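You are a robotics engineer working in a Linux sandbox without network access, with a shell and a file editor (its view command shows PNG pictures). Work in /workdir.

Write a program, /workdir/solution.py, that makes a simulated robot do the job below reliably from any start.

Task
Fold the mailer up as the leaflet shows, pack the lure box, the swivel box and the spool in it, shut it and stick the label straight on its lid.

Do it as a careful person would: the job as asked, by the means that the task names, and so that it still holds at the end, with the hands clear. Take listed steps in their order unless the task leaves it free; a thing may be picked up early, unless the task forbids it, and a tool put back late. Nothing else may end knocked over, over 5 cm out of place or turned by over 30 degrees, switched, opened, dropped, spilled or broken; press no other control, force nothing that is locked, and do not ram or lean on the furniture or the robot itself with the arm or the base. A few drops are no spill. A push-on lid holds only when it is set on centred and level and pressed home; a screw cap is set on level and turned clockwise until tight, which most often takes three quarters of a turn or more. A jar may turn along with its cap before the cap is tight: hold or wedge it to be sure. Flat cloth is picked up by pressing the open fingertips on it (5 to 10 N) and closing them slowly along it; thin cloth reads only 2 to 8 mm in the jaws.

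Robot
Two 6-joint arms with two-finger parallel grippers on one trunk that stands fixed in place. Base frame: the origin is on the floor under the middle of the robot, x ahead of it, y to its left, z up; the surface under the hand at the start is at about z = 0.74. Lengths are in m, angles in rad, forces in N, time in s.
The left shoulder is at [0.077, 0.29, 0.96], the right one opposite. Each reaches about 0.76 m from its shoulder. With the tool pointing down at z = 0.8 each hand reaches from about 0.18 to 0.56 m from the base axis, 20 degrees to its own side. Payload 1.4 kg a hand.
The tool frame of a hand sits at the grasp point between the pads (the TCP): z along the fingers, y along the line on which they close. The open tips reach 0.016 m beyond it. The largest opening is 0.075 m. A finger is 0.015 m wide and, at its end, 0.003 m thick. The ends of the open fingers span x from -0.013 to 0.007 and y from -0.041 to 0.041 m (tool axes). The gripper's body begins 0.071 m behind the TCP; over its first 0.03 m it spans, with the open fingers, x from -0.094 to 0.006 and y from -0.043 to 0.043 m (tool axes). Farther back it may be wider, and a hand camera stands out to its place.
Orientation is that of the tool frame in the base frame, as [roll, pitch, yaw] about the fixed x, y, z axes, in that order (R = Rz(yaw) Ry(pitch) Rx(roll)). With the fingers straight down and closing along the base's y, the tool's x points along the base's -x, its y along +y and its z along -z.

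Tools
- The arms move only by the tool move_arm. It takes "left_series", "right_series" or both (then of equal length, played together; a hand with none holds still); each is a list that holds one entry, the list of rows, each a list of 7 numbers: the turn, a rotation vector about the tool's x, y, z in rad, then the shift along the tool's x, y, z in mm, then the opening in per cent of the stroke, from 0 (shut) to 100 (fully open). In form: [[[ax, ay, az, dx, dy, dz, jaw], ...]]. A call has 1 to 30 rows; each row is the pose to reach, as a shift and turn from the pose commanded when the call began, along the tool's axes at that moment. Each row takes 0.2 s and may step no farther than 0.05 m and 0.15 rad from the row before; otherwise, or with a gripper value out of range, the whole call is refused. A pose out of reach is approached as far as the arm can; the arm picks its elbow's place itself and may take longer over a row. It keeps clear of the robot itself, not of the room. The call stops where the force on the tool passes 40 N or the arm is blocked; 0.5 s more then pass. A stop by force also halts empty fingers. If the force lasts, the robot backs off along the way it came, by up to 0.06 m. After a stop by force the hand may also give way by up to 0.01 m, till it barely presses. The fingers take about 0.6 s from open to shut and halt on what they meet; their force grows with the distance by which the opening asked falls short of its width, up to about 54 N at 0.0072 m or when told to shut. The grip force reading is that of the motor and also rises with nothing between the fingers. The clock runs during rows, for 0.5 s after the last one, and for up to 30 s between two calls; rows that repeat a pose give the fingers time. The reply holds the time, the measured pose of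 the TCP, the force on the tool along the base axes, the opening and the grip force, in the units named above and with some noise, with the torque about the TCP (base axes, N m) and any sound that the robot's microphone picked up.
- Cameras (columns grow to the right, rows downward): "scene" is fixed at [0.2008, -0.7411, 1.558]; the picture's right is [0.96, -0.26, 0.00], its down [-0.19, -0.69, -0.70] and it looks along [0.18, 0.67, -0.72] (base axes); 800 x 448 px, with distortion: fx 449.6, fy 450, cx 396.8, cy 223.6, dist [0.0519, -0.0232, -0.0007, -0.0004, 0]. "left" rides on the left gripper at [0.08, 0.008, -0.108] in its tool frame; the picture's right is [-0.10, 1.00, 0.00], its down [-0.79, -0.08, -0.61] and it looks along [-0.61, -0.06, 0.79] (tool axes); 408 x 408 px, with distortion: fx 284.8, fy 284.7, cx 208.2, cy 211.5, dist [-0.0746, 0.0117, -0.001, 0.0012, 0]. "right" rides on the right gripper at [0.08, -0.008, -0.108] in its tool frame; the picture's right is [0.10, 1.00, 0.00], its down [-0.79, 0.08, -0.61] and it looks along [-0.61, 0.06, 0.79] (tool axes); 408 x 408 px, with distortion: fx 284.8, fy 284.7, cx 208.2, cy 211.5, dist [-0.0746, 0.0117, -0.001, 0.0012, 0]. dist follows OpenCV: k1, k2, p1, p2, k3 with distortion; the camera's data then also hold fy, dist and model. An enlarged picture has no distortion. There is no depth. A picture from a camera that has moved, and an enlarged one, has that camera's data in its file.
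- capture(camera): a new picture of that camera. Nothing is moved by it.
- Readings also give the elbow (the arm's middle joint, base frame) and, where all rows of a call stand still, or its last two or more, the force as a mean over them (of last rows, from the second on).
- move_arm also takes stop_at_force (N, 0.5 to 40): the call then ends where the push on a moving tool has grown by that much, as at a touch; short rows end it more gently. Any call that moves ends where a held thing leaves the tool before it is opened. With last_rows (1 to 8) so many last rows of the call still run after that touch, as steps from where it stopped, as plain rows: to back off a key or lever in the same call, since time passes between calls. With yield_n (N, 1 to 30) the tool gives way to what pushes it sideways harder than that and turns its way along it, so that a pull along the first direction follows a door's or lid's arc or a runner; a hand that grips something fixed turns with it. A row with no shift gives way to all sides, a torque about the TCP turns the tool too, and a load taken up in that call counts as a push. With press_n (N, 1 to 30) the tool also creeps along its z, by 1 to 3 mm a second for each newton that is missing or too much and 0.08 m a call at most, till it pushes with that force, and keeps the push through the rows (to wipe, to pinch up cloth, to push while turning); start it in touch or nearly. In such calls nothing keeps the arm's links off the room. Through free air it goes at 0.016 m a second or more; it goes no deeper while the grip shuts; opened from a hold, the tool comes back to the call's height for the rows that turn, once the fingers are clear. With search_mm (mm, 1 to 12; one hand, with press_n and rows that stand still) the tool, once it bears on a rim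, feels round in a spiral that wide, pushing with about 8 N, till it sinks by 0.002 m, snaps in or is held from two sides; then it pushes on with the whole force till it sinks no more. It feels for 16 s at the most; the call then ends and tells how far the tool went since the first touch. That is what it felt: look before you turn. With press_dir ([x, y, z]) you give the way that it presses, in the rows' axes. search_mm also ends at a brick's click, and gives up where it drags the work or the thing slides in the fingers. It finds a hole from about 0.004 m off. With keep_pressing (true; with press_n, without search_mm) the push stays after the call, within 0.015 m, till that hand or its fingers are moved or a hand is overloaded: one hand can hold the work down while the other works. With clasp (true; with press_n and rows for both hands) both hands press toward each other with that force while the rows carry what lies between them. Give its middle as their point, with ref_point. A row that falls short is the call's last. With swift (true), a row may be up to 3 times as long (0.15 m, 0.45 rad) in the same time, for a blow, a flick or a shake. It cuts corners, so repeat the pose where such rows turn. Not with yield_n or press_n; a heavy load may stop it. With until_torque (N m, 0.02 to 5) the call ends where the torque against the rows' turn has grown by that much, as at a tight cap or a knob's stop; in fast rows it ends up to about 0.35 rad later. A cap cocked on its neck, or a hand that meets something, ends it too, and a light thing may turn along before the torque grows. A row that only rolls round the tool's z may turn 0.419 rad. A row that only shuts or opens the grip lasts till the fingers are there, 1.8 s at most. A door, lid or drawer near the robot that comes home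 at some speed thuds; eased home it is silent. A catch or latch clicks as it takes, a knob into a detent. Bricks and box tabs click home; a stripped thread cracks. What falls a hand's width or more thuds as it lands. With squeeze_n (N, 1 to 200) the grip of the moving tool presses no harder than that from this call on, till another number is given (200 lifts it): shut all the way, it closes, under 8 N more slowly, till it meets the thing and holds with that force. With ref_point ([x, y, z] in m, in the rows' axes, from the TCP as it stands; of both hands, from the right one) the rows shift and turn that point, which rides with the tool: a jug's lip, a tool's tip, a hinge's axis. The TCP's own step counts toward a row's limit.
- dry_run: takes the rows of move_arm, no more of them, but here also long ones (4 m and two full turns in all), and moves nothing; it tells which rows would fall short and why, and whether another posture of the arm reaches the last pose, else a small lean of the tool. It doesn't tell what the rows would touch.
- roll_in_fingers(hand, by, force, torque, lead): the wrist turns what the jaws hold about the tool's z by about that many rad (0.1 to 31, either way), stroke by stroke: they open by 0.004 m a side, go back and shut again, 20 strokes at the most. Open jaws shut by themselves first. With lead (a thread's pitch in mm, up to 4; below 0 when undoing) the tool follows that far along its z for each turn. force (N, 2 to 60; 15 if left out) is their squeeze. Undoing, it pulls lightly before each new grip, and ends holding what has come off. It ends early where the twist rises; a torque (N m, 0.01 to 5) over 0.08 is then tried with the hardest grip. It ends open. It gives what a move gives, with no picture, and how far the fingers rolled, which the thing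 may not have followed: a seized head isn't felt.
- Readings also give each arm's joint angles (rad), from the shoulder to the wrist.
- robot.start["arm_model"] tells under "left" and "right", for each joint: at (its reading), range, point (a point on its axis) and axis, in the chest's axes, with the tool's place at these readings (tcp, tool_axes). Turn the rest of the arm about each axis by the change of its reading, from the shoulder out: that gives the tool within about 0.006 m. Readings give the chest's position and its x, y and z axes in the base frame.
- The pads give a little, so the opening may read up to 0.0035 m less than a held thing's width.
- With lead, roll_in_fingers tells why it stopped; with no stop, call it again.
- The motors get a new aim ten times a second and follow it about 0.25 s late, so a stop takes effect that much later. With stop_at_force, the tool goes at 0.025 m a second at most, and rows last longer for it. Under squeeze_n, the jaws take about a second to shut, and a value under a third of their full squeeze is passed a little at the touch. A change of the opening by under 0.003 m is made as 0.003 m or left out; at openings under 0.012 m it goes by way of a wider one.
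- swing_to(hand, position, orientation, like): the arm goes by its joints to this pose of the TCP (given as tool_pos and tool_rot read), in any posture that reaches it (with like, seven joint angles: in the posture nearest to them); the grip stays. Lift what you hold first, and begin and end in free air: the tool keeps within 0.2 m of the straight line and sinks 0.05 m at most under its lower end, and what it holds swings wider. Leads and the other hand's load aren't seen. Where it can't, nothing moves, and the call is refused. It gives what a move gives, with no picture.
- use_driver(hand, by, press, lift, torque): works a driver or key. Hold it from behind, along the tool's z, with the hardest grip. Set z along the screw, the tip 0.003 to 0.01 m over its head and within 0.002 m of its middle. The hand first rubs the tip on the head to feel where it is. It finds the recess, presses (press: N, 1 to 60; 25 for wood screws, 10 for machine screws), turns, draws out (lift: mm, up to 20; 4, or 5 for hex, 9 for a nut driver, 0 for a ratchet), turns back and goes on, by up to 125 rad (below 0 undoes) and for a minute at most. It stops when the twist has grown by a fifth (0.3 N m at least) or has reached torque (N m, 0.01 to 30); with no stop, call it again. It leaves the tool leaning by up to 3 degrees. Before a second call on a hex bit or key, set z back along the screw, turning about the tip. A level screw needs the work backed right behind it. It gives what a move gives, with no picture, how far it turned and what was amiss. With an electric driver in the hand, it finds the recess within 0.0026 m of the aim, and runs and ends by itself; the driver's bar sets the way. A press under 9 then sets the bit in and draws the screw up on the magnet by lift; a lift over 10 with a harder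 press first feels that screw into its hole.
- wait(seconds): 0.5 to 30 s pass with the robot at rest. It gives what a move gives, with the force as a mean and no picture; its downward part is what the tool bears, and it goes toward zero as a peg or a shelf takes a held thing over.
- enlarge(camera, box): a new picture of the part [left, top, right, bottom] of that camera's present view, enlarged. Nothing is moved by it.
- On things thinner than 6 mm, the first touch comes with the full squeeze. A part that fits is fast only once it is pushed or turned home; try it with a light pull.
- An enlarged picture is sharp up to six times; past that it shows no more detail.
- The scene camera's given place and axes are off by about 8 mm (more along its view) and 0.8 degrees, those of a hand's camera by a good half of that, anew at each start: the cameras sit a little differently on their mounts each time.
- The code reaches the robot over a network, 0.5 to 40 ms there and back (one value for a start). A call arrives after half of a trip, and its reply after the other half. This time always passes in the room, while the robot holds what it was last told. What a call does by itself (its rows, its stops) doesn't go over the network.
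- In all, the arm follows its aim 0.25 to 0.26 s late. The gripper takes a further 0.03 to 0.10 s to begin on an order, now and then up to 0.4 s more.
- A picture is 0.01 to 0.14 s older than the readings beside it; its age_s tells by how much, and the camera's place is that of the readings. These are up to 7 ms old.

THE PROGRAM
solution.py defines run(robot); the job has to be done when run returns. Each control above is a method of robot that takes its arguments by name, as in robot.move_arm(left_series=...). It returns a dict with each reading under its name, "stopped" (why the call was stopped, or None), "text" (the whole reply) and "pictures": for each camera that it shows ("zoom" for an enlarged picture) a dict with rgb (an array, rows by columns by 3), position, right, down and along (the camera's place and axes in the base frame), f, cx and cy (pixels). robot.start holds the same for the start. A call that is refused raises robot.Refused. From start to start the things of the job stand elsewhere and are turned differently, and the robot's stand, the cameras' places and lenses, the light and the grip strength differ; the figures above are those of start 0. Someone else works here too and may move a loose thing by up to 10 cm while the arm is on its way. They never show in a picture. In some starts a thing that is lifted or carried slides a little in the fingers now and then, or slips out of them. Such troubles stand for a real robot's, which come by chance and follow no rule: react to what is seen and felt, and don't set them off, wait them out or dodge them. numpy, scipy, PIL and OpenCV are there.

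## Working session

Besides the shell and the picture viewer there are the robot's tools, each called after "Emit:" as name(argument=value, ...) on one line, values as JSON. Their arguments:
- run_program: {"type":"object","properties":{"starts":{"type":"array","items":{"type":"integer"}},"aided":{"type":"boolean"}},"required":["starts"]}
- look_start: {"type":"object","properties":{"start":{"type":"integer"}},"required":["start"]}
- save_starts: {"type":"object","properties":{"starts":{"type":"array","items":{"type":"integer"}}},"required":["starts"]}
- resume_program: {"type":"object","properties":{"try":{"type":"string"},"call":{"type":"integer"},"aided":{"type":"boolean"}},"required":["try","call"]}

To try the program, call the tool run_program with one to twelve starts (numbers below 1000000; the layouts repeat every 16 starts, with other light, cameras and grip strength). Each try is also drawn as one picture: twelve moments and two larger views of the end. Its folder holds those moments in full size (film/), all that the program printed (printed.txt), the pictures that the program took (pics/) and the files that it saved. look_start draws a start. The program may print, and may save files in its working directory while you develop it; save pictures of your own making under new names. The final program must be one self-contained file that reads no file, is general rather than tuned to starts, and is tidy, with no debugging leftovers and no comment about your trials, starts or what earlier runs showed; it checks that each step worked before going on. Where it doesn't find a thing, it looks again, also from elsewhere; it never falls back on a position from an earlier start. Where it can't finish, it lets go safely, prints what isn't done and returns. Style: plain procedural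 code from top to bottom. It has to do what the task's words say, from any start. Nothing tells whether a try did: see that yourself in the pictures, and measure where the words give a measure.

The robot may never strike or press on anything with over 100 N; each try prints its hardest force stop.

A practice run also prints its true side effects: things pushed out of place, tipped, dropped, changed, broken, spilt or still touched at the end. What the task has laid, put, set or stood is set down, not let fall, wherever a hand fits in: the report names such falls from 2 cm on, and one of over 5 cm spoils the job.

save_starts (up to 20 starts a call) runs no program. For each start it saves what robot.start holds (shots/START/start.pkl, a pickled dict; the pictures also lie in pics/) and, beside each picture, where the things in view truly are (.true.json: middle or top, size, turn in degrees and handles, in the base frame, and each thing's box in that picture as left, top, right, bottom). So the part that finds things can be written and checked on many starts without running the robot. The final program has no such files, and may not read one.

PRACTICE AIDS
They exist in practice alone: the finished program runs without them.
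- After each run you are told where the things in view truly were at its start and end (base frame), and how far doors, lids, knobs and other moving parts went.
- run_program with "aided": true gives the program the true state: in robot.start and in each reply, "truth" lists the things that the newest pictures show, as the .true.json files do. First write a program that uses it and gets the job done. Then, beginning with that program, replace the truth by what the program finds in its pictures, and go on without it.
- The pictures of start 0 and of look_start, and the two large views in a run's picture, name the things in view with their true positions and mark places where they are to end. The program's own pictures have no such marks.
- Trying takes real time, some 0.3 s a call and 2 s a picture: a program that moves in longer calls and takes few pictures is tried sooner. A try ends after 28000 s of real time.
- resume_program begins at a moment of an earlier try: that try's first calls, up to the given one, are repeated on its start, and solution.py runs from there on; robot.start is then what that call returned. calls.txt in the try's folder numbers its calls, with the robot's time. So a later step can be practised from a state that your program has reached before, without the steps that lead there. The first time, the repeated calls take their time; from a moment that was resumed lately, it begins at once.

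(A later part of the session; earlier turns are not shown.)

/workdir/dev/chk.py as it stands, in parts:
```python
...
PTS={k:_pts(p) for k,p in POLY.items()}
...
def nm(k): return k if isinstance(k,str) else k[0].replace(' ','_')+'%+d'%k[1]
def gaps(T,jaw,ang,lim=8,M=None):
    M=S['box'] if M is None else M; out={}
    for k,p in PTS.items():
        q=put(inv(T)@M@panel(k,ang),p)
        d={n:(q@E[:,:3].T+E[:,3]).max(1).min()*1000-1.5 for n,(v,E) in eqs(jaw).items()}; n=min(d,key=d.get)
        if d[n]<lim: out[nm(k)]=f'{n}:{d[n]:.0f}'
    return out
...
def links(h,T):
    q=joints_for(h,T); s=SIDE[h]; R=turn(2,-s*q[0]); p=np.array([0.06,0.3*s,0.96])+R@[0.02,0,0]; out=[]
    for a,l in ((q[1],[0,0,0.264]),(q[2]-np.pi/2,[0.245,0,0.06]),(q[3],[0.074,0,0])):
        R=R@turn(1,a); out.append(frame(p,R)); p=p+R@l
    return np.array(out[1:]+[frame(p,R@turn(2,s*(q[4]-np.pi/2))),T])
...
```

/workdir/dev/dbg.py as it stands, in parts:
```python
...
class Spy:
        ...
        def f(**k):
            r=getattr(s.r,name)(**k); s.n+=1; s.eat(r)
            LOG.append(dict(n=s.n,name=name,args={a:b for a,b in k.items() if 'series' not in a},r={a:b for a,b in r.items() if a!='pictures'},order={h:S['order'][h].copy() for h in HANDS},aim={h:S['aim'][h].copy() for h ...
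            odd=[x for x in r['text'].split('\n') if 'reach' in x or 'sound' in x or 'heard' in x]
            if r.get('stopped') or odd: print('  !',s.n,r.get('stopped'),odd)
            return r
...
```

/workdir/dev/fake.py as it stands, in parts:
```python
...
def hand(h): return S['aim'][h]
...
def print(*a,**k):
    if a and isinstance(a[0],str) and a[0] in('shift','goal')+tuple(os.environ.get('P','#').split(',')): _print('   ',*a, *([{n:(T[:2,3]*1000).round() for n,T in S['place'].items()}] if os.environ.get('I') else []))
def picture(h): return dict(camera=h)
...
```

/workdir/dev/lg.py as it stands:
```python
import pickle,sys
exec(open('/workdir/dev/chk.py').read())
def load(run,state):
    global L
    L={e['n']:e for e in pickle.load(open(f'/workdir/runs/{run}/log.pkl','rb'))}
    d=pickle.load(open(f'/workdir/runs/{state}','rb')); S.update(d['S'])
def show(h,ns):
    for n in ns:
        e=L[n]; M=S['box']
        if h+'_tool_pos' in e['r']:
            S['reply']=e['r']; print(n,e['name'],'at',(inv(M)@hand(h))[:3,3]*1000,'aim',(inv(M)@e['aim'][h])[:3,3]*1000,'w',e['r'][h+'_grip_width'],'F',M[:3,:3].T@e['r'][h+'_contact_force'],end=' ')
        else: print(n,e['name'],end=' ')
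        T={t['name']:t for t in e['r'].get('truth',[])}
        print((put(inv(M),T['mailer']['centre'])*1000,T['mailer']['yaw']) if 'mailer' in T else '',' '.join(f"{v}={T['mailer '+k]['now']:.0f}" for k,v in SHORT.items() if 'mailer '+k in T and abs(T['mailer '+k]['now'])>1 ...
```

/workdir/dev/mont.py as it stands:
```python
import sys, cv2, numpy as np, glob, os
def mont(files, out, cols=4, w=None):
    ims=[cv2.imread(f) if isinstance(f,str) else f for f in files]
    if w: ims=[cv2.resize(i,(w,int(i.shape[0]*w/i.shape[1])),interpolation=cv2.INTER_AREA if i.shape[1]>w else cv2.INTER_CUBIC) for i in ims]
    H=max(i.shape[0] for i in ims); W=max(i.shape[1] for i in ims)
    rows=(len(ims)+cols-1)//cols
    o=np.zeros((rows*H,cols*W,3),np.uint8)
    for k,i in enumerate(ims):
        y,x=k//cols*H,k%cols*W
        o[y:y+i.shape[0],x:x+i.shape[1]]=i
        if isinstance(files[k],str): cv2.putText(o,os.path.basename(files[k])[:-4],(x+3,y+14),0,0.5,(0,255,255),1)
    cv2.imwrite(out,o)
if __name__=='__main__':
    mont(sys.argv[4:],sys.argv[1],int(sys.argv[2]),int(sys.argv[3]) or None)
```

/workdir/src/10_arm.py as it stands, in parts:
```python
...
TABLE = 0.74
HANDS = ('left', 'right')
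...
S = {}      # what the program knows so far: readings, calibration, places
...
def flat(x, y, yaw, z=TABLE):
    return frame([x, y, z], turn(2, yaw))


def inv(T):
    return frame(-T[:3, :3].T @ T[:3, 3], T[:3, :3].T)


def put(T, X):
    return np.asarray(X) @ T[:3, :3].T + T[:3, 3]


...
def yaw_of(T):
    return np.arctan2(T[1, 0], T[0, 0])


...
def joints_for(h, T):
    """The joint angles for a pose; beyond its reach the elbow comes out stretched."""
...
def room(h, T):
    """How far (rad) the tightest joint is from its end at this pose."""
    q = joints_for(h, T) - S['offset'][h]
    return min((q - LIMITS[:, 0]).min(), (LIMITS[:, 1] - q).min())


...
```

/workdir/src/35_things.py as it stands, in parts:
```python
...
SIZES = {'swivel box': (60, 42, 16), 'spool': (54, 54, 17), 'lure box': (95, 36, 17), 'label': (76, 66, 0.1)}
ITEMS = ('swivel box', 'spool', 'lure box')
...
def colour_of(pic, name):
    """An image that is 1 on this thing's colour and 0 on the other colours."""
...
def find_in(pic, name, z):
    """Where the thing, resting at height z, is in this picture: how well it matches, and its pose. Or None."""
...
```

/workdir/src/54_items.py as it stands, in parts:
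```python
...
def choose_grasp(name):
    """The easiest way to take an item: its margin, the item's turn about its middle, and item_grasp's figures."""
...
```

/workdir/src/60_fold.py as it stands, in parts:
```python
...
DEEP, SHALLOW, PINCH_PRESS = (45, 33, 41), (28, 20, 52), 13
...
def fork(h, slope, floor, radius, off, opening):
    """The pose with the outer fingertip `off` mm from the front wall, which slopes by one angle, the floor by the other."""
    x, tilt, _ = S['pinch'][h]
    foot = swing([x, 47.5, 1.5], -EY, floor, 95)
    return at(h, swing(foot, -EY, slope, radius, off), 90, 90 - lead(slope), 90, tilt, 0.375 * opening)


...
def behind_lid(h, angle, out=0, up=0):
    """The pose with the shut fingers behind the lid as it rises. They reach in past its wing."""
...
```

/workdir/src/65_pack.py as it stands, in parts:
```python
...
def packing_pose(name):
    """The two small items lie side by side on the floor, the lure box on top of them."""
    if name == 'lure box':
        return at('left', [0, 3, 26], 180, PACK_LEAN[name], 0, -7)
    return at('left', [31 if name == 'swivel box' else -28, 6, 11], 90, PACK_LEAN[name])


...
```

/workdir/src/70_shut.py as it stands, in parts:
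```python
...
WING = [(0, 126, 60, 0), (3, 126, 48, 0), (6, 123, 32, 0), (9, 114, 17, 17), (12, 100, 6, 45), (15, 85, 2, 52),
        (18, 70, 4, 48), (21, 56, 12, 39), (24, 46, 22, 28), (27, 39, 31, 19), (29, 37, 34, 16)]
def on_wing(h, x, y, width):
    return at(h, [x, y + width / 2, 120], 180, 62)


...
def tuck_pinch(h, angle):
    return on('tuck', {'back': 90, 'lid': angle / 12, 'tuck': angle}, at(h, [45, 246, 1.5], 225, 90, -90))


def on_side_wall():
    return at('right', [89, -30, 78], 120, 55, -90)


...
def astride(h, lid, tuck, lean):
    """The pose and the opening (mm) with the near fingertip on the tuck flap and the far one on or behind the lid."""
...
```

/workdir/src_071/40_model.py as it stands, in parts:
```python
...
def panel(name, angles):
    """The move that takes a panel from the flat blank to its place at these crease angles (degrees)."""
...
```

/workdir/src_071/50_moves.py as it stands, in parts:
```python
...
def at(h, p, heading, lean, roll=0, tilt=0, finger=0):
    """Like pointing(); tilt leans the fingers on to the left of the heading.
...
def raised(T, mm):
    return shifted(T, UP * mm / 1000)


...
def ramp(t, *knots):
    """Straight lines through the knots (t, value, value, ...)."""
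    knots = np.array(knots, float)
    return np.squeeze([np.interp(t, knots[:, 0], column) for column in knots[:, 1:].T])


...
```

```bash
cd /workdir; cat > /tmp/a.py <<'E'
exec(open('/workdir/dev/lg.py').read())
def sh(ns):
    last={}
    for n in ns:
        e=L[n]; s=f"{n} {e['name']}"
        if 'left_tool_pos' in e['r']:
            S['reply']=e['r']; s+=f" at {hand('left')[:3,3]*1000} aim {e['aim']['left'][:3,3]*1000} w {e['r']['left_grip_width']} F {np.array(e['r']['left_contact_force'])}"
        for t in e['r'].get('truth',[]):
            if t['name'] in ITEMS:
                v=(*(np.array(t['centre'])*1000).round(),t.get('yaw'),t.get('tilt'))
                if t['name'] not in last or np.abs(np.array(v[:3])-last[t['name']][:3]).max()>2: s+=f" | {t['name']} {[float(x) if x is not None else None for x in v]}"
                last[t['name']]=np.array(v[:3])
        print(s)
load('072_start1','072_start1/state_fold.pkl'); print(S['box'][:3,3],S['front edge'],S['left edge'],{k:(v[:2,3].round(3),np.degrees(yaw_of(v)).round()) for k,v in S['place'].items()}); sh(range(245,288))
print(); load('072_start13','072_start13/state_fold.pkl'); sh(range(252,262))
E
python3 /tmp/a.py | cut -c1-250;  python3 dev/mont.py v/a.png 2 600 runs/072_start1/s291_fail.png runs/072_start1/s292_fail.jpg runs/072_start14/s319_fail.png runs/072_start14/s320_fail.jpg
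```

```text
[ 0.4 -0.   0.7] 0.22651128945766486 0.4600000000000011 {'swivel box': (array([0.3, 0.2]), np.float64(-16.0)), 'spool': (array([0.5, 0.3]), np.float64(-125.0)), 'lure box': (array([0.4, 0.4]), np.float64(-169.0)), 'feeder': (array([ 0.3, -0.5]), np.f
245 move_arm at [299.5 231.9 822.8] aim [306.4 231.7 825. ] w 0.075 F [ 1.8 -2.3  0.6] | lure box [394.0, 362.0, 748.0, 12.0, 0.0] | swivel box [341.0, 223.0, 748.0, -15.0, 0.0] | spool [521.0, 304.0, 748.0, -23.0, 0.0]
246 move_arm at [306.4 230.4 826. ] aim [306.4 231.7 825. ] w 0.075 F [ 2.7 -1.9 -0.3]
247 capture
248 move_arm at [343.7 219.5 778.1] aim [343.6 219.9 779. ] w 0.0699 F [-2.9  3.2  1.2] | swivel box [304.0, 182.0, 748.0, -15.0, 0.0]
249 move_arm at [338.8 220.9 739.5] aim [343.6 219.9 738. ] w 0.0699 F [-6.5  2.9 16.4] | swivel box [291.0, 167.0, 748.0, -15.0, 0.0]
250 move_arm at [339.1 220.9 739.9] aim [343.6 219.9 739.1] w 0.0699 F [ 0.6 -0.5 -0.1]
251 move_arm at [339.2 221.2 739.9] aim [343.6 219.9 739.1] w 0.0 F [ 1.3 -0.7 -1.4]
252 move_arm at [339.1 221.2 739.9] aim [343.6 219.9 739.1] w 0.0705 F [ 1.3 -0.5 -1.1]
253 move_arm at [352.8 216.3 793.5] aim [343.6 219.9 789.1] w 0.0705 F [-0.4  1.4 -1.8]
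254 move_arm at [330.2 223.  867.6] aim [328.4 226.  868.3] w 0.075 F [-4.6  0.7 -1.4]
255 capture
256 move_arm at [310.8 251.6 954. ] aim [310.2 255.2 952.3] w 0.075 F [-1.2 -0.1 -2.7]
257 capture
258 move_arm at [255.4  88.5 968.8] aim [260.  90. 970.] w 0.075 F [-2.2  3.6 -2.5]
259 capture
260 move_arm at [ 419.1  100.8 1051.5] aim [ 420.  100. 1050.] w 0.075 F [-5.1  2.  -4.5]
261 capture
262 move_arm at [ 422.8  311.6 1059.1] aim [ 420.  310. 1060.] w 0.075 F [ 4.7 -0.2  2.4]
263 capture
264 move_arm at [ 310.7  319.9 1021.7] aim [ 310.  320. 1020.] w 0.075 F [ 1.7 -0.7  1.4]
265 capture
266 move_arm at [252.4 330.3 971.4] aim [250. 330. 970.] w 0.075 F [ 2.2 -1.1  1.6]
267 capture
268 move_arm at [280.1 169.9 835.6] aim [284.8 166.1 835.7] w 0.075 F [-0.1  0.5  2. ]
269 move_arm at [285.1 166.7 835.8] aim [284.8 166.1 835.7] w 0.075 F [0.2 0.7 1.7]
270 capture
271 move_arm at [292.5 163.2 778.2] aim [295.9 162.7 779. ] w 0.0699 F [-1.2 -1.1  2.3]
272 move_arm at [291.1 164.  737.9] aim [295.9 162.7 738. ] w 0.0699 F [-0.6 -1.   7.3]
273 move_arm at [291.1 164.  737.9] aim [295.9 162.7 737.7] w 0.0699 F [-0.9 -1.2  7.7]
274 move_arm at [292.7 164.5 737.5] aim [295.9 162.7 737.7] w 0.0414 F [-0.5 -0.6  8.1]
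275 move_arm at [301.9 159.1 783.1] aim [295.9 162.7 782.7] w 0.0414 F [-0.3 -0.3 -2.5] | swivel box [299.0, 163.0, 793.0, -16.0, 2.0]
276 move_arm at [386.4 238.  787.4] aim [386.5 240.  787. ] w 0.0414 F [-2.9  0.   1.4] | swivel box [383.0, 242.0, 799.0, -9.0, 1.0]
277 move_arm at [385.2 238.1 741.1] aim [386.5 240.  742. ] w 0.0414 F [ 0.1 -0.1  1. ] | swivel box [383.0, 242.0, 753.0, -10.0, 1.0]
278 move_arm at [385.  238.3 740.1] aim [386.5 240.  742. ] w 0.0705 F [-1.   0.4  1.4] | swivel box [384.0, 242.0, 748.0, -10.0, 0.0]
279 move_arm at [391.5 237.7 792.5] aim [386.5 240.  792. ] w 0.0705 F [-0.7 -0.5 -2.5]
280 move_arm at [373.9 242.5 869.3] aim [370.8 244.7 868.3] w 0.075 F [-0.5 -0.2 -2. ]
281 capture
282 move_arm at [347.9 244.2 824.5] aim [348.6 246.4 825. ] w 0.075 F [ 3.3 -0.5 -0.3]
283 move_arm at [349.9 243.7 825.8] aim [348.6 246.4 825. ] w 0.075 F [ 3.  -0.6 -0.5]
284 capture
285 move_arm at [384.8 237.1 777.5] aim [386.1 237.8 779. ] w 0.0699 F [-3.2  1.1  0.5]
286 move_arm at [383.9 238.1 738.9] aim [386.1 237.8 738. ] w 0.0699 F [-1.9 -1.   4.6]
287 swing_to at [383.9 238.3 739. ] aim [386.1 237.8 738. ] w 0.0699 F [-2.   0.3  3.6]

252 move_arm at [369.1 414.  739.7] aim [371.2 416.2 739.5] w 0.0346 F [1.4 0.  0.6] | lure box [358.0, 430.0, 749.0, -48.0, 0.0] | swivel box [455.0, 66.0, 751.0, 166.0, 0.0] | spool [443.0, 7.0, 751.0, -162.0, 0.0]
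253 move_arm at [378.1 416.7 785.9] aim [371.2 416.2 784.5] w 0.0346 F [-0.3 -0.1 -2.2] | lure box [366.0, 434.0, 795.0, -48.0, 2.0]
254 move_arm at [480.9 280.6 792.3] aim [480.5 281.  795. ] w 0.0346 F [-4.7 -0.7 -0.2] | lure box [479.0, 305.0, 801.0, -100.0, 13.0]
255 move_arm at [437.5  21.9 843.6] aim [438.9  23.5 846. ] w 0.0346 F [-5.6  1.8 -1.5] | lure box [445.0, 43.0, 851.0, -102.0, 13.0]
256 move_arm at [463.9   6.5 793.2] aim [438.9  23.5 766. ] w 0.0346 F [-0.2  0.7  3.8] | lure box [473.0, 29.0, 802.0, -103.0, 19.0] | swivel box [457.0, 65.0, 757.0, 166.0, 9.0] | spool [445.0, 6.0, 757.0, -162.0, 9.0]
257 move_arm at [461.9   7.9 785. ] aim [438.9  23.5 766. ] w 0.0446 F [ 0.7 -0.6 -0.2] | lure box [473.0, 26.0, 771.0, -101.0, 10.0]
258 swing_to at [462.    7.7 785.2] aim [438.9  23.5 766. ] w 0.0446 F [ 1.1  0.  -0.2]
259 swing_to at [462.    7.7 785.2] aim [438.9  23.5 766. ] w 0.0446 F [-0.4  0.3  0.6]
260 move_arm at [462.1   7.7 785.3] aim [438.9  23.5 766. ] w 0.0446 F [-0.8  0.   0.2]
261 move_arm at [418.1  28.3 858.6] aim [419.5  28.2 860. ] w 0.0446 F [ 4.5 -2.2  0.2] | lure box [478.0, 26.0, 768.0, -101.0, 1.0] | swivel box [465.0, 64.0, 751.0, 166.0, 0.0] | spool [454.0, 5.0, 751.0, -162.0, 0.0]
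```

View /workdir/v/a.png

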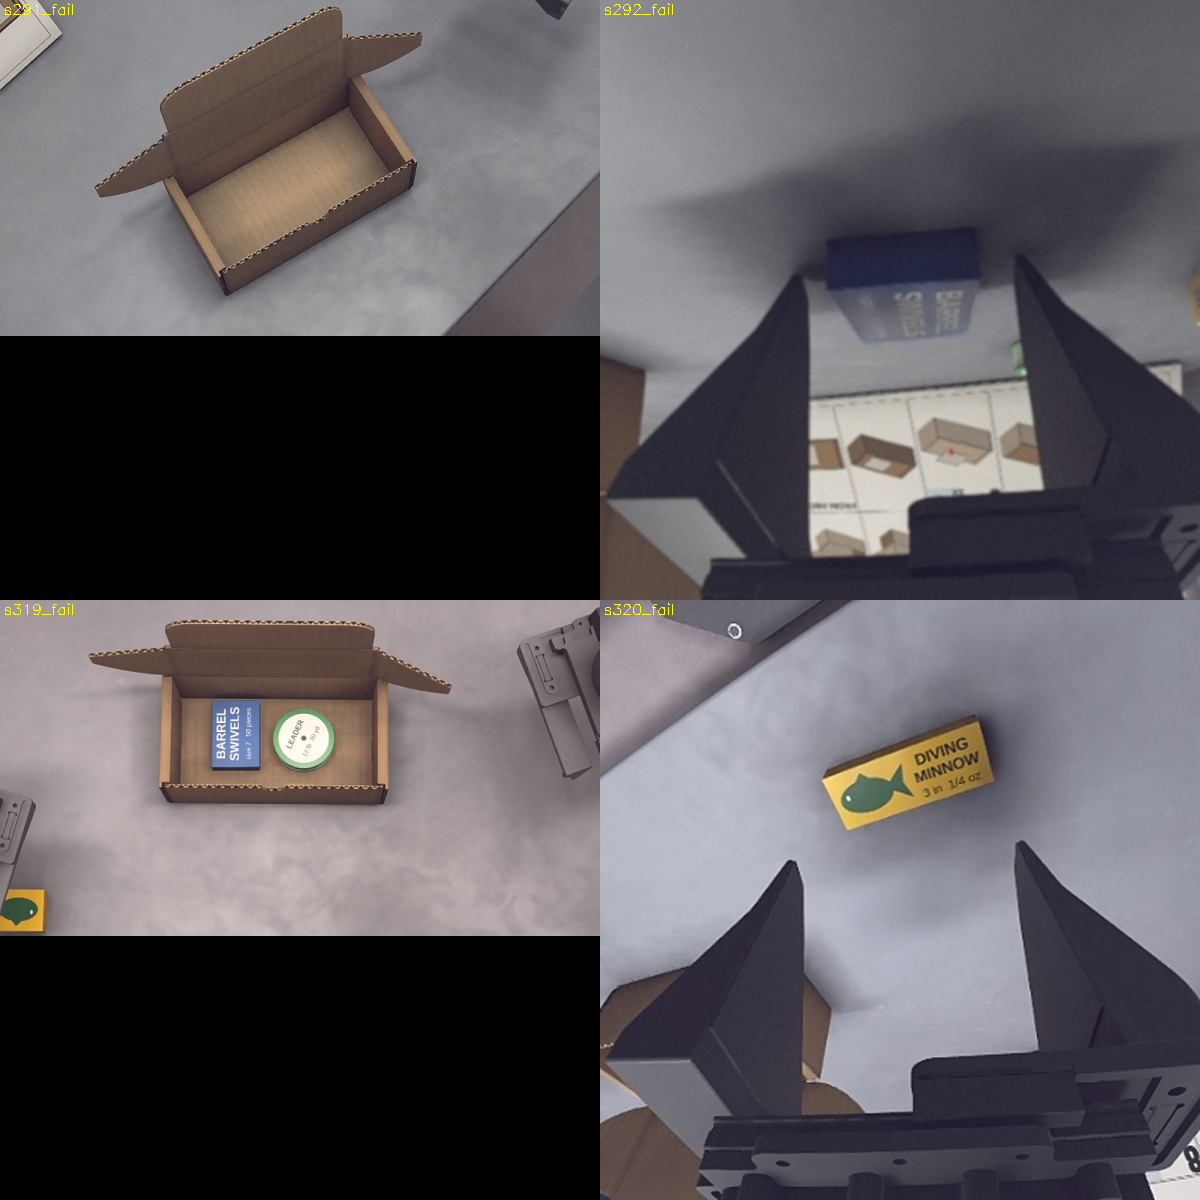

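```bash
cd /workdir; cat > /tmp/a.py <<'E'
exec(open('/workdir/dev/lg.py').read())
load('072_start13','072_start13/state_fold.pkl')
print(S['angles'])
ang={**S['angles'],'back':89,'lid':3,'tuck':-1}
for n in (255,256,257):
    S['reply']=L[n]['r']; T=hand('left'); print(n,(inv(S['box'])@T)[:3,3]*1000,(inv(S['box'])@L[n]['aim']['left'])[:3,3]*1000,gaps(T,46,ang,10), np.degrees(joints_for('left',T)-joints_for('left',L[n]['aim']['left'])),np.degrees(joints_for('left',T)))
    tr={t['name']:t for t in L[n]['r']['truth']}; print({k:tr['mailer'][k] for k in ('centre','yaw','tilt')} if 'mailer' in tr else '',{k:round(v['now']) for k,v in tr.items() if 'now' in v})
for z in (80,60,40,20,0): print(z,gaps(raised(packing_pose('lure box'),z),46,ang,10))
print(L[257]['r']['text'][:600])
for r,n in ((7,None),):
    load('072_start7','072_start7/state_fold.pkl')
    for n in range(280,293):
        e=L[n]
        if 'left_tool_pos' in e['r']:
            S['reply']=e['r']; print(n,(inv(S['box'])@hand('left'))[:3,3]*1000,(inv(S['box'])@e['aim']['left'])[:3,3]*1000,e['r']['left_grip_width'])
print('---14')
load('072_start14','072_start14/state_fold.pkl'); S['place']['open mailer']=S['box']
for n in ('swivel box','spool'): del S['place'][n]
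print(S['place']['lure box'][:3,3],np.degrees(yaw_of(S['place']['lure box'])),choose_grasp('lure box'),S['front edge'],S['left edge'])
for n in range(288,320):
    e=L[n]
    if 'left_tool_pos' in e['r']:
        S['reply']=e['r']; print(n,hand('left')[:3,3]*1000,e['aim']['left'][:3,3]*1000,e['r']['left_grip_width'],e['r']['stopped'])
    else: print(n,e['name'],[(t['centre'],t['yaw']) for t in e['r']['truth'] if t['name']=='lure box'])
E
python3 /tmp/a.py | cut -c1-400; sed -n 1,94p src/35_things.py
```

```text
{'back': np.float64(90.88092988626525), 'front': np.float64(90.0), ('back ear', 1): 90, ('front ear', 1): 90, ('back ear', -1): 90, ('front ear', -1): 90, ('outer', -1): 90, ('top', -1): 83, ('inner', -1): 97, ('outer', 1): 90, ('top', 1): 83, ('inner', 1): 97, ('wing', 1): np.float64(15.998870511187924)}
255 [  1.9   2.  103.6] [  0.   3. 106.] {'tuck': 'body:7'} [ 0.1  0.2  0.2 -0.2 -0.4 -0.6] [ 34.1  36.8  83.5  45.   71.7 -66.5]
{'centre': [0.443, 0.038, 0.741], 'yaw': -102.0, 'tilt': 0} {'mailer lid': 3, 'mailer tuck flap': 0, 'mailer front wall': 90, 'mailer back wall': 89, 'mailer left wall top': 83, 'mailer right wall top': 83, 'mailer left lid wing': 0, 'mailer left inner wall': 96, 'mailer right lid wing': 17, 'mailer right inner wall': 96}
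256 [10.7 31.2 53.2] [ 0.  3. 26.] {'back': 'f+1:-3', 'lid': 'body:-9', 'tuck': 'body:-7', 'wing-1': 'cam:8'} [-0.1 -2.  -1.4 -3.2 -0.4 -0.5] [ 33.9  41.8  89.3  27.5  71.8 -66.4]
{'centre': [0.444, 0.038, 0.748], 'yaw': -102.0, 'tilt': 9} {'mailer back wall': 89, 'mailer lid': 9, 'mailer front wall': 90, 'mailer right wall top': 83, 'mailer right inner wall': 96, 'mailer left inner wall': 96, 'mailer left wall top': 83, 'mailer right outer wall': 90, 'mailer left back ear': 89, 'mailer left outer wall': 90}
257 [ 9.8 29.  45. ] [ 0.  3. 26.] {'back': 'f+1:-1', 'lid': 'body:-7', 'tuck': 'body:-5', 'wing-1': 'cam:10'} [-0.2 -1.2 -0.9 -3.9 -0.5 -0.5] [ 33.8  42.6  89.7  26.8  71.7 -66.4]
{'centre': [0.444, 0.038, 0.749], 'yaw': -102.0, 'tilt': 9} {'mailer back wall': 89, 'mailer front wall': 90, 'mailer lid': 5, 'mailer right inner wall': 97, 'mailer right wall top': 83, 'mailer left inner wall': 96, 'mailer right outer wall': 90, 'mailer left back ear': 89, 'mailer left wall top': 83, 'mailer left outer wall': 90}
80 {'tuck': 'body:6'}
60 {'lid': 'body:7', 'tuck': 'body:7'}
40 {'lid': 'body:7', 'tuck': 'body:7'}
20 {'lid': 'body:7', 'tuck': 'body:7'}
0 {'front': 'F-1:6', 'lid': 'body:8', 'tuck': 'body:10'}
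time: 514.2
left_tool_pos: [0.4674, 0.0335, 0.798]
left_tool_rot: [2.948, 0.419, 1.379]
left_contact_force: [0.7, -0.6, -0.2]
left_mean force: [-1.2, 0.27, 3.07]
left_wrist_torque: [0.02, -0.01, -0.01]
left_grip_width: 0.0446
left_grip_force: 0.0
left_joint angles: [0.552, 0.75, 0.0, 1.55, 0.499, 1.26, -1.115]
left_elbow: [0.23, 0.1951, 1.153]
right_tool_pos: [0.3732, -0.2232, 0.9113]
right_tool_rot: [3.117, 0.12, -3.002]
right_contact_force: [0.4, 0.2, 0.5]
right_mean force: [-0.42, 0.26, 0.52]
right_wrist_torque: [0.02, 0.0, -0.03]
right_grip_width: 0.0749
right_grip_force: 0.0
right_joint a
280 [-294.   -72.2   89.9] [-295.1  -71.    91.9] 0.0749
282 [-249.4  -63.2   37.9] [-250.2  -59.6   39. ] 0.0637
283 [-249.4  -65.9    0.4] [-250.2  -59.6   -2. ] 0.0634
284 [-250.3  -65.2    1.3] [-250.2  -59.6    0.7] 0.0637
285 [-250.1  -63.6    1.8] [-250.2  -59.6    0.7] 0.0348
286 [-250.2  -56.5   46.5] [-250.2  -59.6   45.7] 0.0348
287 [-260.2  -16.6   54.8] [-260.  -17.   55.] 0.0348
288 [ -1.6   2.4 106.1] [  0.   3. 106.] 0.0348
289 [13.4 21.9 44. ] [ 0.  3. 26.] 0.0348
290 [13.2 20.8 39.7] [ 0.  3. 26.] 0.0447
291 [  1.9 -15.9 121.3] [  0. -17. 120.] 0.0447
292 [-257.9  -17.3  121.4] [-260.  -17.  120.] 0.0447
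---14
[0.4 0.2 0.7] -98.71618736821183 (0.03, np.float64(0.0), (22, 0, 0)) 0.26362623760078124 0.45600000000000107
288 [ 450.2 -114.2  861.9] [ 450.  -111.1  860. ] 0.0628 None
289 [481.3 144.9 857.6] [482.  146.9 860. ] 0.0628 None
290 [443.3  -1.7 987.4] [443.6   0.3 987.4] 0.0747 None
291 capture [([0.366, 0.184, 0.748], 83.0)]
292 [394.9 176.7 899.8] [397.3 174.9 900. ] 0.0747 None
293 [363.5 203.4 831.7] [366.1 202.6 831.9] 0.0747 None
294 [366.3 201.7 832.1] [366.1 202.6 831.9] 0.0747 None
295 capture [([0.366, 0.184, 0.748], 83.0)]
296 [348.2 183.2 865.9] [347.6 184.5 868.3] 0.0747 None
297 capture [([0.366, 0.184, 0.748], 83.0)]
298 [361.7 203.7 829.3] [365.6 202.7 831.9] 0.0747 None
299 [364.8 201.9 829.8] [365.6 202.7 831.9] 0.0747 None
300 capture [([0.366, 0.184, 0.748], 83.0)]
301 [346.9 185.3 867.1] [347.2 184.6 868.3] 0.0747 None
302 capture [([0.366, 0.184, 0.748], 83.0)]
303 [362.7 203.1 831. ] [365.7 202.7 831.9] 0.0747 None
304 [365.1 201.2 831.3] [365.7 202.7 831.9] 0.0747 None
305 capture [([0.366, 0.184, 0.748], 83.0)]
306 [347.7 183.9 867.4] [347.2 184.5 868.3] 0.0747 None
307 capture [([0.366, 0.184, 0.748], 83.0)]
308 [360.8 203.1 831.9] [365.1 202.8 831.9] 0.0747 None
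309 [363.3 201.4 831.9] [365.1 202.8 831.9] 0.0747 None
310 capture [([0.366, 0.184, 0.748], 83.0)]
311 [346.5 184.4 866.7] [346.8 184.7 868.3] 0.0747 None
312 capture [([0.366, 0.184, 0.748], 83.0)]
313 [362.6 202.2 830.8] [365.7 202.7 831.9] 0.0747 None
314 [364.6 201.  830.9] [365.7 202.7 831.9] 0.0747 None
315 capture [([0.366, 0.184, 0.748], 83.0)]
316 [346.5 184.  866.8] [347.3 184.5 868.3] 0.0747 None
317 capture [([0.366, 0.184, 0.748], 83.0)]
318 capture [([0.366, 0.184, 0.748], 83.0)]
319 enlarge [([0.366, 0.184, 0.748], 83.0)]


# ---------------------------------------------------------------- finding the things on the table

SIZES = {'swivel box': (60, 42, 16), 'spool': (54, 54, 17), 'lure box': (95, 36, 17), 'label': (76, 66, 0.1)}
ITEMS = ('swivel box', 'spool', 'lure box')
FEEDER_TOP = TABLE + 0.075


def solid(name):
    """The corners of a thing; those of the feeder are given from the middle of its label."""
    if name == 'feeder':
        return block((-62, 62), (-34, 111), (-75, 1))
    if name == 'open mailer':
        return block((-148, 148), (-50, 55), (0, 235))
    length, width, height = SIZES[name]
    if name == 'spool':
        return np.array([[np.cos(a) * width / 2, np.sin(a) * width / 2, z] for a in np.arange(16) * np.pi / 8
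                         for z in (0, height)]) / 1000
    return block((-length / 2, length / 2), (-width / 2, width / 2), (0, height))


def colour_of(pic, name):
    """An image that is 1 on this thing's colour and 0 on the other colours."""
    light, red, green = pic['light'], pic['red'], pic['green']
    if name == 'label':
        return np.clip(np.minimum((light + 0.1) / 0.6, 3 - np.abs(red) / 0.08), 0, 1)
    return np.clip({'swivel box': (-red - 0.12) / 0.5, 'lure box': np.minimum((red - 0.4) / 0.5, (green - 0.08) / 0.2),
                    'spool': np.minimum((green - 0.03) / 0.16, (0.5 - red) / 0.2)}[name], 0, 1)


def find_in(pic, name, z):
    """Where the thing, resting at height z, is in this picture: how well it matches, and its pose. Or None."""
    image = colour_of(pic, name)
    mask = np.uint8((image > 0.5) & (pic['hidden'] == 0))
    if name == 'spool':
        for ring in cv2.findContours(np.uint8(colour_of(pic, 'lure box') > 0.5), cv2.RETR_EXTERNAL, 1)[0]:
            mask[filled(mask.shape, [ring[:, 0]]) > 0] = 0
    mask = cv2.morphologyEx(mask, cv2.MORPH_CLOSE, np.ones((5, 5)))
    if name == 'label':
        for ring in cv2.findContours(mask, cv2.RETR_EXTERNAL, 1)[0]:
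            cv2.fillPoly(mask, [ring], 1)
        mask = cv2.morphologyEx(mask, cv2.MORPH_OPEN, cv2.getStructuringElement(cv2.MORPH_ELLIPSE, (9, 9)))
    found = []
    for ring in cv2.findContours(mask, cv2.RETR_EXTERNAL, cv2.CHAIN_APPROX_NONE)[0]:
        if len(ring) < 50 or ring.min() < 2 or ring.max() > len(mask) - 3:
            continue
        uv = cv2.convexHull(ring)[:, 0]
        corners = cv2.boxPoints(cv2.minAreaRect(np.float32(unproject(pic, uv, z + SIZES[name][2] / 2000)[:, :2])))
        long = max(corners[1] - corners[0], corners[2] - corners[1], key=np.linalg.norm)
        patch = filled(mask.shape, [uv])
        for yaw in np.arctan2(long[1], long[0]) + np.array([0, np.pi / 2]):
            guess = [*corners.mean(0), yaw]
            shape = shade(pic, [put(flat(*guess, z), solid(name))])
            if np.sum(patch & shape) > 0.55 * np.sum(patch | shape):
                clean = cv2.GaussianBlur(np.maximum(image, cv2.erode(patch, np.ones((3, 3)))), (0, 0), 0.7)
                place, _ = fit_shape(pic, clean, lambda v: [put(flat(*v, z), solid(name))], guess, [0.01, 0.01, 0.3], (4, 3))
                shape = shade(pic, [put(flat(*place, z), solid(name))])
                found.append((np.sum(patch & shape) / np.sum(patch | shape), flat(*place, z)))
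    return max((f for f in found if f[0] > 0.62), key=lambda f: f[0], default=None)


def find_best(pics, name, z=TABLE):
    """The thing's pose from the picture that shows it best, or None. Its y points away from the robot."""
    found = [(f[0] - 0.5 * np.linalg.norm(f[1][:3, 3] - pic['T'][:3, 3]), f[1]) for pic in pics
             for f in [find_in(pic, name, z)] if f and f[1][0, 3] < S['front edge'] + 0.5]
    T = max(found, key=lambda f: f[0], default=(0, None))[1]
    return T if T is None or T[0, 1] > 0 else T @ frame(R=turn(2, np.pi))


def map_table(pics):
    """Find the table's front and left edges, the items, and what stands at the table's back."""
    blank = distances(filled(GRID.shape, [cells(put(S['box'], OUTLINE))]))
    bare = GRID[(blank > 2) & (blank < 12) & (GRID[..., 0] > S['box'][0, 3])]
    for h in HANDS:
        S['grey'][h] = 1 + np.median(np.vstack([sample(pic['rgb'], uv)[in_sight(pic, uv)] for pic in pics
                                                for uv in [project(pic, bare)] if pic['camera'] == h]), 0)
    seen = np.array([(overhead(pic, np.ones_like(pic['red'])) > 0) & (blank > 2) for pic in pics])
    red, light = [np.ma.median(np.ma.array([overhead(tint(pic), pic[key]) for pic in pics], mask=~seen), 0)
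                  for key in ('red', 'light')]
    beyond = np.clip(red, 0, 0.1) * 6 - np.clip(light, -0.9, 0)
    x, y = GRID[:, 0, 0], GRID[0, :, 1]
    step = (beyond[:-6] - beyond[6:])[:, np.abs(y) < 0.4].mean(1).filled(0) * (x[3:-3] > 0.17) * (x[3:-3] < S['box'][0, 3])
    S['front edge'] = np.average(x[3:-3], weights=np.maximum(step - 0.7 * step.max(), 0))
    step = (beyond[:, 6:] - beyond[:, :-6])[(x > S['front edge'] + 0.04) & (x < S['front edge'] + 0.4)].mean(0).filled(0)
    S['left edge'] = y[3:-3][np.argmax(step * (y[3:-3] > 0.4))]
    found = {name: find_best(pics, name) for name in ITEMS}
    found['feeder'] = find_best([pic for pic in pics if pic['camera'] == 'right'], 'label', FEEDER_TOP)
    S['place'] = {name: T for name, T in found.items() if T is not None}
    things = grown(filled(GRID.shape, [cells(put(T, solid(name))) for name, T in S['place'].items()]), 7)
    tall = (cv2.blur(red.filled(0), (5, 5)) > 0.05) & (things == 0)
    tall &= (GRID[..., 0] > S['front edge'] + 0.3) & (GRID[..., 1] < S['left edge'])
    barred = tall & grown(distances(~tall) > 14, 22) | (GRID[..., 1] > S['left edge'] + 0.012)
    S['open'] = CELL * (distances(barred) - distances(barred == 0))
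```

```bash
cd /workdir; cat > /tmp/a.py <<'E'
exec(open('/workdir/dev/lg.py').read())
load('072_start14','072_start14/state_fold.pkl')
class R_:
    def capture(s,camera): return {'pictures':L[N]['pics']}
S['robot']=R_()
ims=[]
for N in (295,297):
    S['reply']=L[N-1]['r']; pic=picture('left'); print(find_in(pic,'lure box',TABLE))
    ims+= [pic['rgb'][...,::-1], np.uint8(255*np.dstack([colour_of(pic,'lure box'),pic['hidden'],0*pic['hidden']]))]
cv2.imwrite('/workdir/v/a.png',np.hstack(ims))
load('072_start13','072_start13/state_fold.pkl')
def motor(h,T):
    F=links(h,T)[2]; return put(inv(S['box'])@F,[0,0,0.08])*1000
for z in (80,60,40,20,0): print(z,motor('left',raised(packing_pose('lure box'),z)))
for n in (255,256,257):
    S['reply']=L[n]['r']; print(n,motor('left',hand('left')))
print(motor('left',packing_pose('spool')),motor('left',packing_pose('swivel box')))
E
python3 /tmp/a.py | cut -c1-400
```

```text
None
(np.float64(0.8572775263951734), array([[ 0.2, -1. ,  0. ,  0.4],
       [ 1. ,  0.2,  0. ,  0.2],
       [ 0. ,  0. ,  1. ,  0.7],
       [ 0. ,  0. ,  0. ,  1. ]]))
80 [ -0.   53.3 310.7]
60 [ -0.   53.3 290.7]
40 [ -0.   53.3 270.7]
20 [ -0.   53.3 250.7]
0 [ -0.   53.3 230.7]
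255 [  0.9  53.1 308. ]
256 [  1.1  59.  261.8]
257 [  0.6  58.8 253.3]
[ 61.7   0.7 227.3] [ -5.7   3.5 229.2]
```

View /workdir/v/a.png

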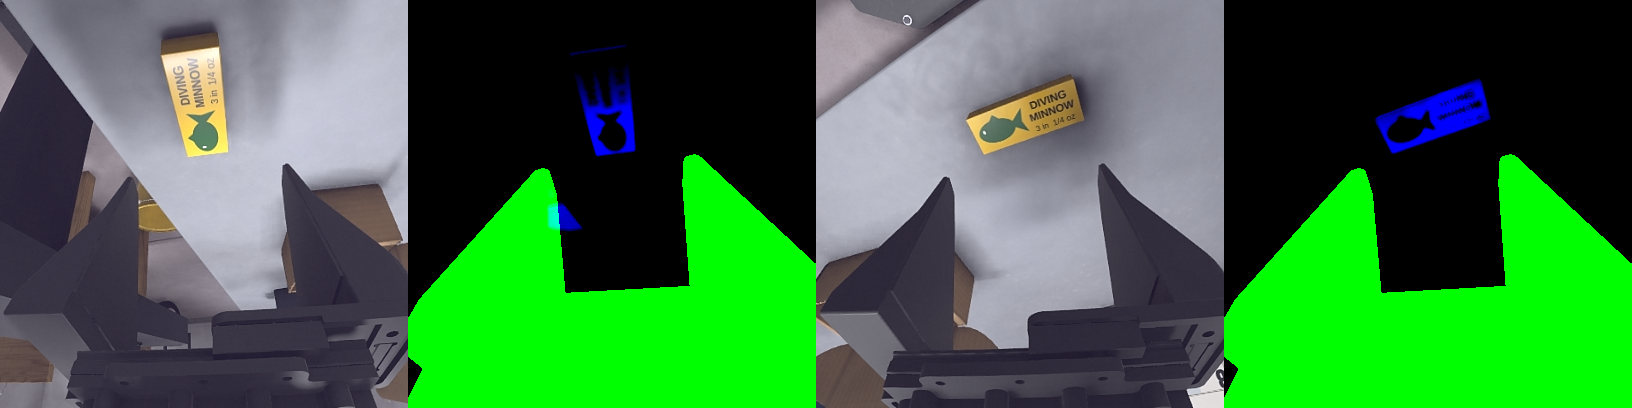

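```bash
cd /workdir
cat >> dev/chk.py <<'E'
def motor_gaps(h,T,ang,lim=10,M=None):
    M=S['box'] if M is None else M; Ls=links(h,T); out={}
    for tag,c,r in (('m5',put(Ls[2],[0,0,0.08]),30),('m5b',put(Ls[2],[0,0,0.045]),33),('w',put(Ls[2],[0,0,0]),36),('m4',put(Ls[1],[0,0,0]),45),('l4',put(Ls[1],[0.04,0,0.02]),42)):
        for k,p in PTS.items():
            d=np.linalg.norm(put(M@panel(k,ang),p)-c,axis=1).min()*1000-r-1.5
            if d<lim: out[nm(k)+'/'+tag]=round(d)
    return out
BOXED={'back':90,'front':90,'lid':3,'tuck':-1}
for s_ in (-1,1): BOXED.update({('front ear',s_):90,('back ear',s_):90,('outer',s_):90,('top',s_):83,('inner',s_):97})
STN=[(402,-37,-104),(452,95,-92),(414,25,-90),(480,-77,-93),(445,21,-103),(385,-6,-91)]
E
cat > /tmp/a.py <<'E'
exec(open('/workdir/dev/chk.py').read())
ang={**BOXED,('wing',1):20}
def worst(f,jaw,ang,zs=(0,20,50,80)):
    g={};r=99
    for x,y,w in STN:
        S['box']=flat(x/1000,y/1000,np.radians(w))
        for z in zs:
            T=raised(f(),z); r=min(r,np.degrees(room('left',T)))
            for k,v in motor_gaps('left',T,ang,25).items(): g[k]=min(g.get(k,99),v)
            if (x,y,w)==STN[0]:
                for k,v in gaps(T,jaw,ang,25).items():
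                    if k!='floor': g[k]=min(g.get(k,99),float(v.split(':')[1]))
    return min(g.values()),round(r),{k:v for k,v in g.items() if v<12}
for n in ITEMS: print(n,worst(lambda:packing_pose(n),(SIZES[n][1]+9)/.75,ang))
out=[]
for hd in (180,170,160):
  for lean in (15,22,30):
    for tilt in (-10,-16,-22):
      for y in (4,9,14):
        w=worst(lambda:at('left',[0,y,24],hd,lean,0,tilt),60,ang,(0,30,70)); out.append((w[0],hd,lean,tilt,y,w[1:]))
for o in sorted(out,key=lambda o:-o[0])[:10]: print(o)
E
time python3 /tmp/a.py | cut -c1-300
```

```text
swivel box (-2.0, 42, {'tuck/m5': 6, 'front': 1.0, 'lid': 1.0, 'tuck': -2.0, 'front_ear-1': 10.0, 'top-1': 7.0, 'inner-1': 7.0, 'wing-1': 2.0})
spool (-2.0, 17, {'tuck/m5': 8, 'front': 1.0, 'lid': 1.0, 'tuck': -2.0, 'front_ear+1': 7.0, 'outer+1': 10.0, 'top+1': 4.0, 'inner+1': 4.0, 'wing+1': 1.0})
lure box (-29, 9, {'tuck/m5': -29, 'tuck/m5b': -15, 'tuck/l4': 8, 'front': 2.0, 'lid': 3.0, 'tuck': 2.0})
(-7.0, 180, 15, -22, 14, (29, {'tuck/m5': -2, 'front': -7.0, 'back': 7.0, 'lid': 6.0}))
(-7.0, 160, 15, -22, 14, (11, {'tuck/m5': -4, 'front': -7.0, 'back': 5.0, 'lid': -6.0, 'tuck': -7.0, 'top+1': 7.0, 'inner+1': 7.0}))
(-7.0, 160, 30, -16, 14, (42, {'tuck/m5': -3, 'front': -7.0, 'back': 6.0, 'lid': -4.0, 'tuck': -6.0, 'outer-1': 8.0, 'top-1': 10.0}))
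(-8.0, 180, 22, -22, 14, (40, {'tuck/m5': -1, 'front': -8.0, 'back': 7.0, 'lid': 6.0, 'outer-1': 11.0}))
(-8.0, 170, 15, -22, 14, (22, {'tuck/m5': -2, 'front': -8.0, 'back': 7.0, 'lid': 3.0, 'tuck': 1.0}))
(-9.0, 170, 22, -16, 4, (33, {'tuck/m5': -7, 'front': -9.0, 'lid': 6.0, 'tuck': 4.0}))
(-9.0, 170, 22, -22, 14, (37, {'tuck/m5': 4, 'front': -9.0, 'back': 7.0, 'lid': 5.0, 'tuck': 3.0}))
(-9.0, 170, 30, -16, 9, (45, {'tuck/m5': -7, 'front': -9.0, 'back': 11.0, 'lid': 4.0, 'tuck': 2.0, 'outer-1': 8.0, 'top-1': 10.0}))
(-9, 160, 22, -16, 9, (27, {'tuck/m5': -9, 'front': -7.0, 'back': 8.0, 'lid': -5.0, 'tuck': -6.0}))
(-9.0, 160, 22, -22, 14, (32, {'tuck/m5': 5, 'front': -9.0, 'back': 7.0, 'lid': -3.0, 'tuck': -3.0}))
real	0m14.665s
user	0m14.769s
sys	0m0.059s
```

```bash
cd /workdir; cat > /tmp/a.py <<'E'
exec(open('/workdir/dev/chk.py').read())
def worst(h,steps,stn,lim=15):
    g={};r=99
    for x,y,w in stn:
        S['box']=flat(x/1000,y/1000,np.radians(w))
        for tag,T,ang in steps():
            r=min(r,np.degrees(room(h,T)))
            for k,v in motor_gaps(h,T,ang,lim).items():
                if v<g.get(k,(99,))[0]: g[k]=(v,tag,w)
    return round(r),g
S['pinch']={h:DEEP for h in HANDS}
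W={**BOXED,('wing',1):20}
print('back',worst('right',lambda:[(a,behind_lid('right',a,o),{**W,'back':a}) for a,o in ((22,70),(22,0),(40,0),(58,0),(80,0),(90,0))],STN))
for h in HANDS:
    print('wing',h,worst(h,lambda:[(t,on_wing(h,*ramp(t,*WING)),BOXED) for t in range(0,30,4)]+[('a',on_wing(h,176,64,0),BOXED)],STN))
    for p in (DEEP,SHALLOW):
        S['pinch'][h]=p
        print('fork',h,p,worst(h,lambda:[(r,raised(fork(h,90,0,r,-20,55),u),BOXED) for r,u in ((94,45),(94,0),(41,0))],STN+[(439,-34,-70),(440,0,-56)]))
SH=[(439,-34,-70),(440,0,-56),(430,-20,-84)]
F={**BOXED,('wing',1):92,('wing',-1):92}
print('tuck',worst('left',lambda:[(t,tuck_pinch('left',t),{**F,'tuck':t,'lid':t/12}) for t in (0,25,50,76)],SH))
print('side',worst('right',lambda:[(0,on_side_wall(),F)],SH))
print('astride',worst('left',lambda:[((l,t),astride('left',l,t,n)[0],{**F,'tuck':t,'lid':l}) for l,t,n in ((6,30,10),(7,75,10),(10,120,12),(36,124,18),(58,121,24))],SH))
for stn in [(439,-34,-70),(440,0,-60),(440,40,-56),(400,-40,-76),(480,-70,-70)]:
  for tilt in (-7,-11):
    print('lure',stn,tilt,worst('left',lambda:[(0,at('left',[0,3-(tilt+7)/2,24],180,22,0,tilt),W)],[stn],30),worst('left',lambda:[(0,packing_pose(n),W) for n in ITEMS[:2]],[stn],30))
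E
time python3 /tmp/a.py | cut -c1-300
```

```text
back (-12, {})
wing left (-23, {})
fork left (45, 33, 41) (33, {'tuck/m5': (-10, 41, -92)})
fork left (28, 20, 52) (20, {'tuck/m5': (-18, 41, -103), 'tuck/m5b': (11, 41, -92)})
wing right (5, {})
fork right (45, 33, 41) (11, {'tuck/m5': (-9, 41, -93)})
fork right (28, 20, 52) (17, {'tuck/m5': (-24, 41, -56), 'tuck/m5b': (8, 41, -56)})
tuck (1, {})
side (23, {})
astride (29, {})
lure (439, -34, -70) -7 (56, {'tuck/m5': (-6, 0, -70), 'tuck/m5b': (6, 0, -70), 'tuck/w': (23, 0, -70), 'tuck/l4': (15, 0, -70)}) (37, {})
lure (439, -34, -70) -11 (59, {'tuck/m5': (6, 0, -70), 'tuck/m5b': (17, 0, -70), 'tuck/l4': (26, 0, -70)}) (37, {})
lure (440, 0, -60) -7 (64, {'tuck/m5': (2, 0, -60), 'tuck/m5b': (11, 0, -60), 'tuck/w': (23, 0, -60), 'tuck/l4': (16, 0, -60)}) (41, {})
lure (440, 0, -60) -11 (66, {'tuck/m5': (15, 0, -60), 'tuck/m5b': (22, 0, -60), 'tuck/l4': (26, 0, -60)}) (41, {})
lure (440, 40, -56) -7 (70, {'tuck/m5': (3, 0, -56), 'tuck/m5b': (11, 0, -56), 'tuck/w': (23, 0, -56), 'tuck/l4': (16, 0, -56)}) (44, {})
lure (440, 40, -56) -11 (72, {'tuck/m5': (15, 0, -56), 'tuck/m5b': (22, 0, -56), 'tuck/l4': (26, 0, -56)}) (44, {})
lure (400, -40, -76) -7 (65, {'tuck/m5': (-9, 0, -76), 'tuck/m5b': (4, 0, -76), 'tuck/w': (23, 0, -76), 'tuck/l4': (15, 0, -76)}) (50, {})
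lure (400, -40, -76) -11 (68, {'tuck/m5': (3, 0, -76), 'tuck/m5b': (16, 0, -76), 'tuck/l4': (26, 0, -76)}) (50, {})
lure (480, -70, -70) -7 (30, {'tuck/m5': (-6, 0, -70), 'tuck/m5b': (6, 0, -70), 'tuck/w': (23, 0, -70), 'tuck/l4': (15, 0, -70)}) (-12, {})
lure (480, -70, -70) -11 (34, {'tuck/m5': (6, 0, -70), 'tuck/m5b': (17, 0, -70), 'tuck/l4': (26, 0, -70)}) (-12, {})
real	0m2.839s
user	0m2.982s
sys	0m0.036s
```

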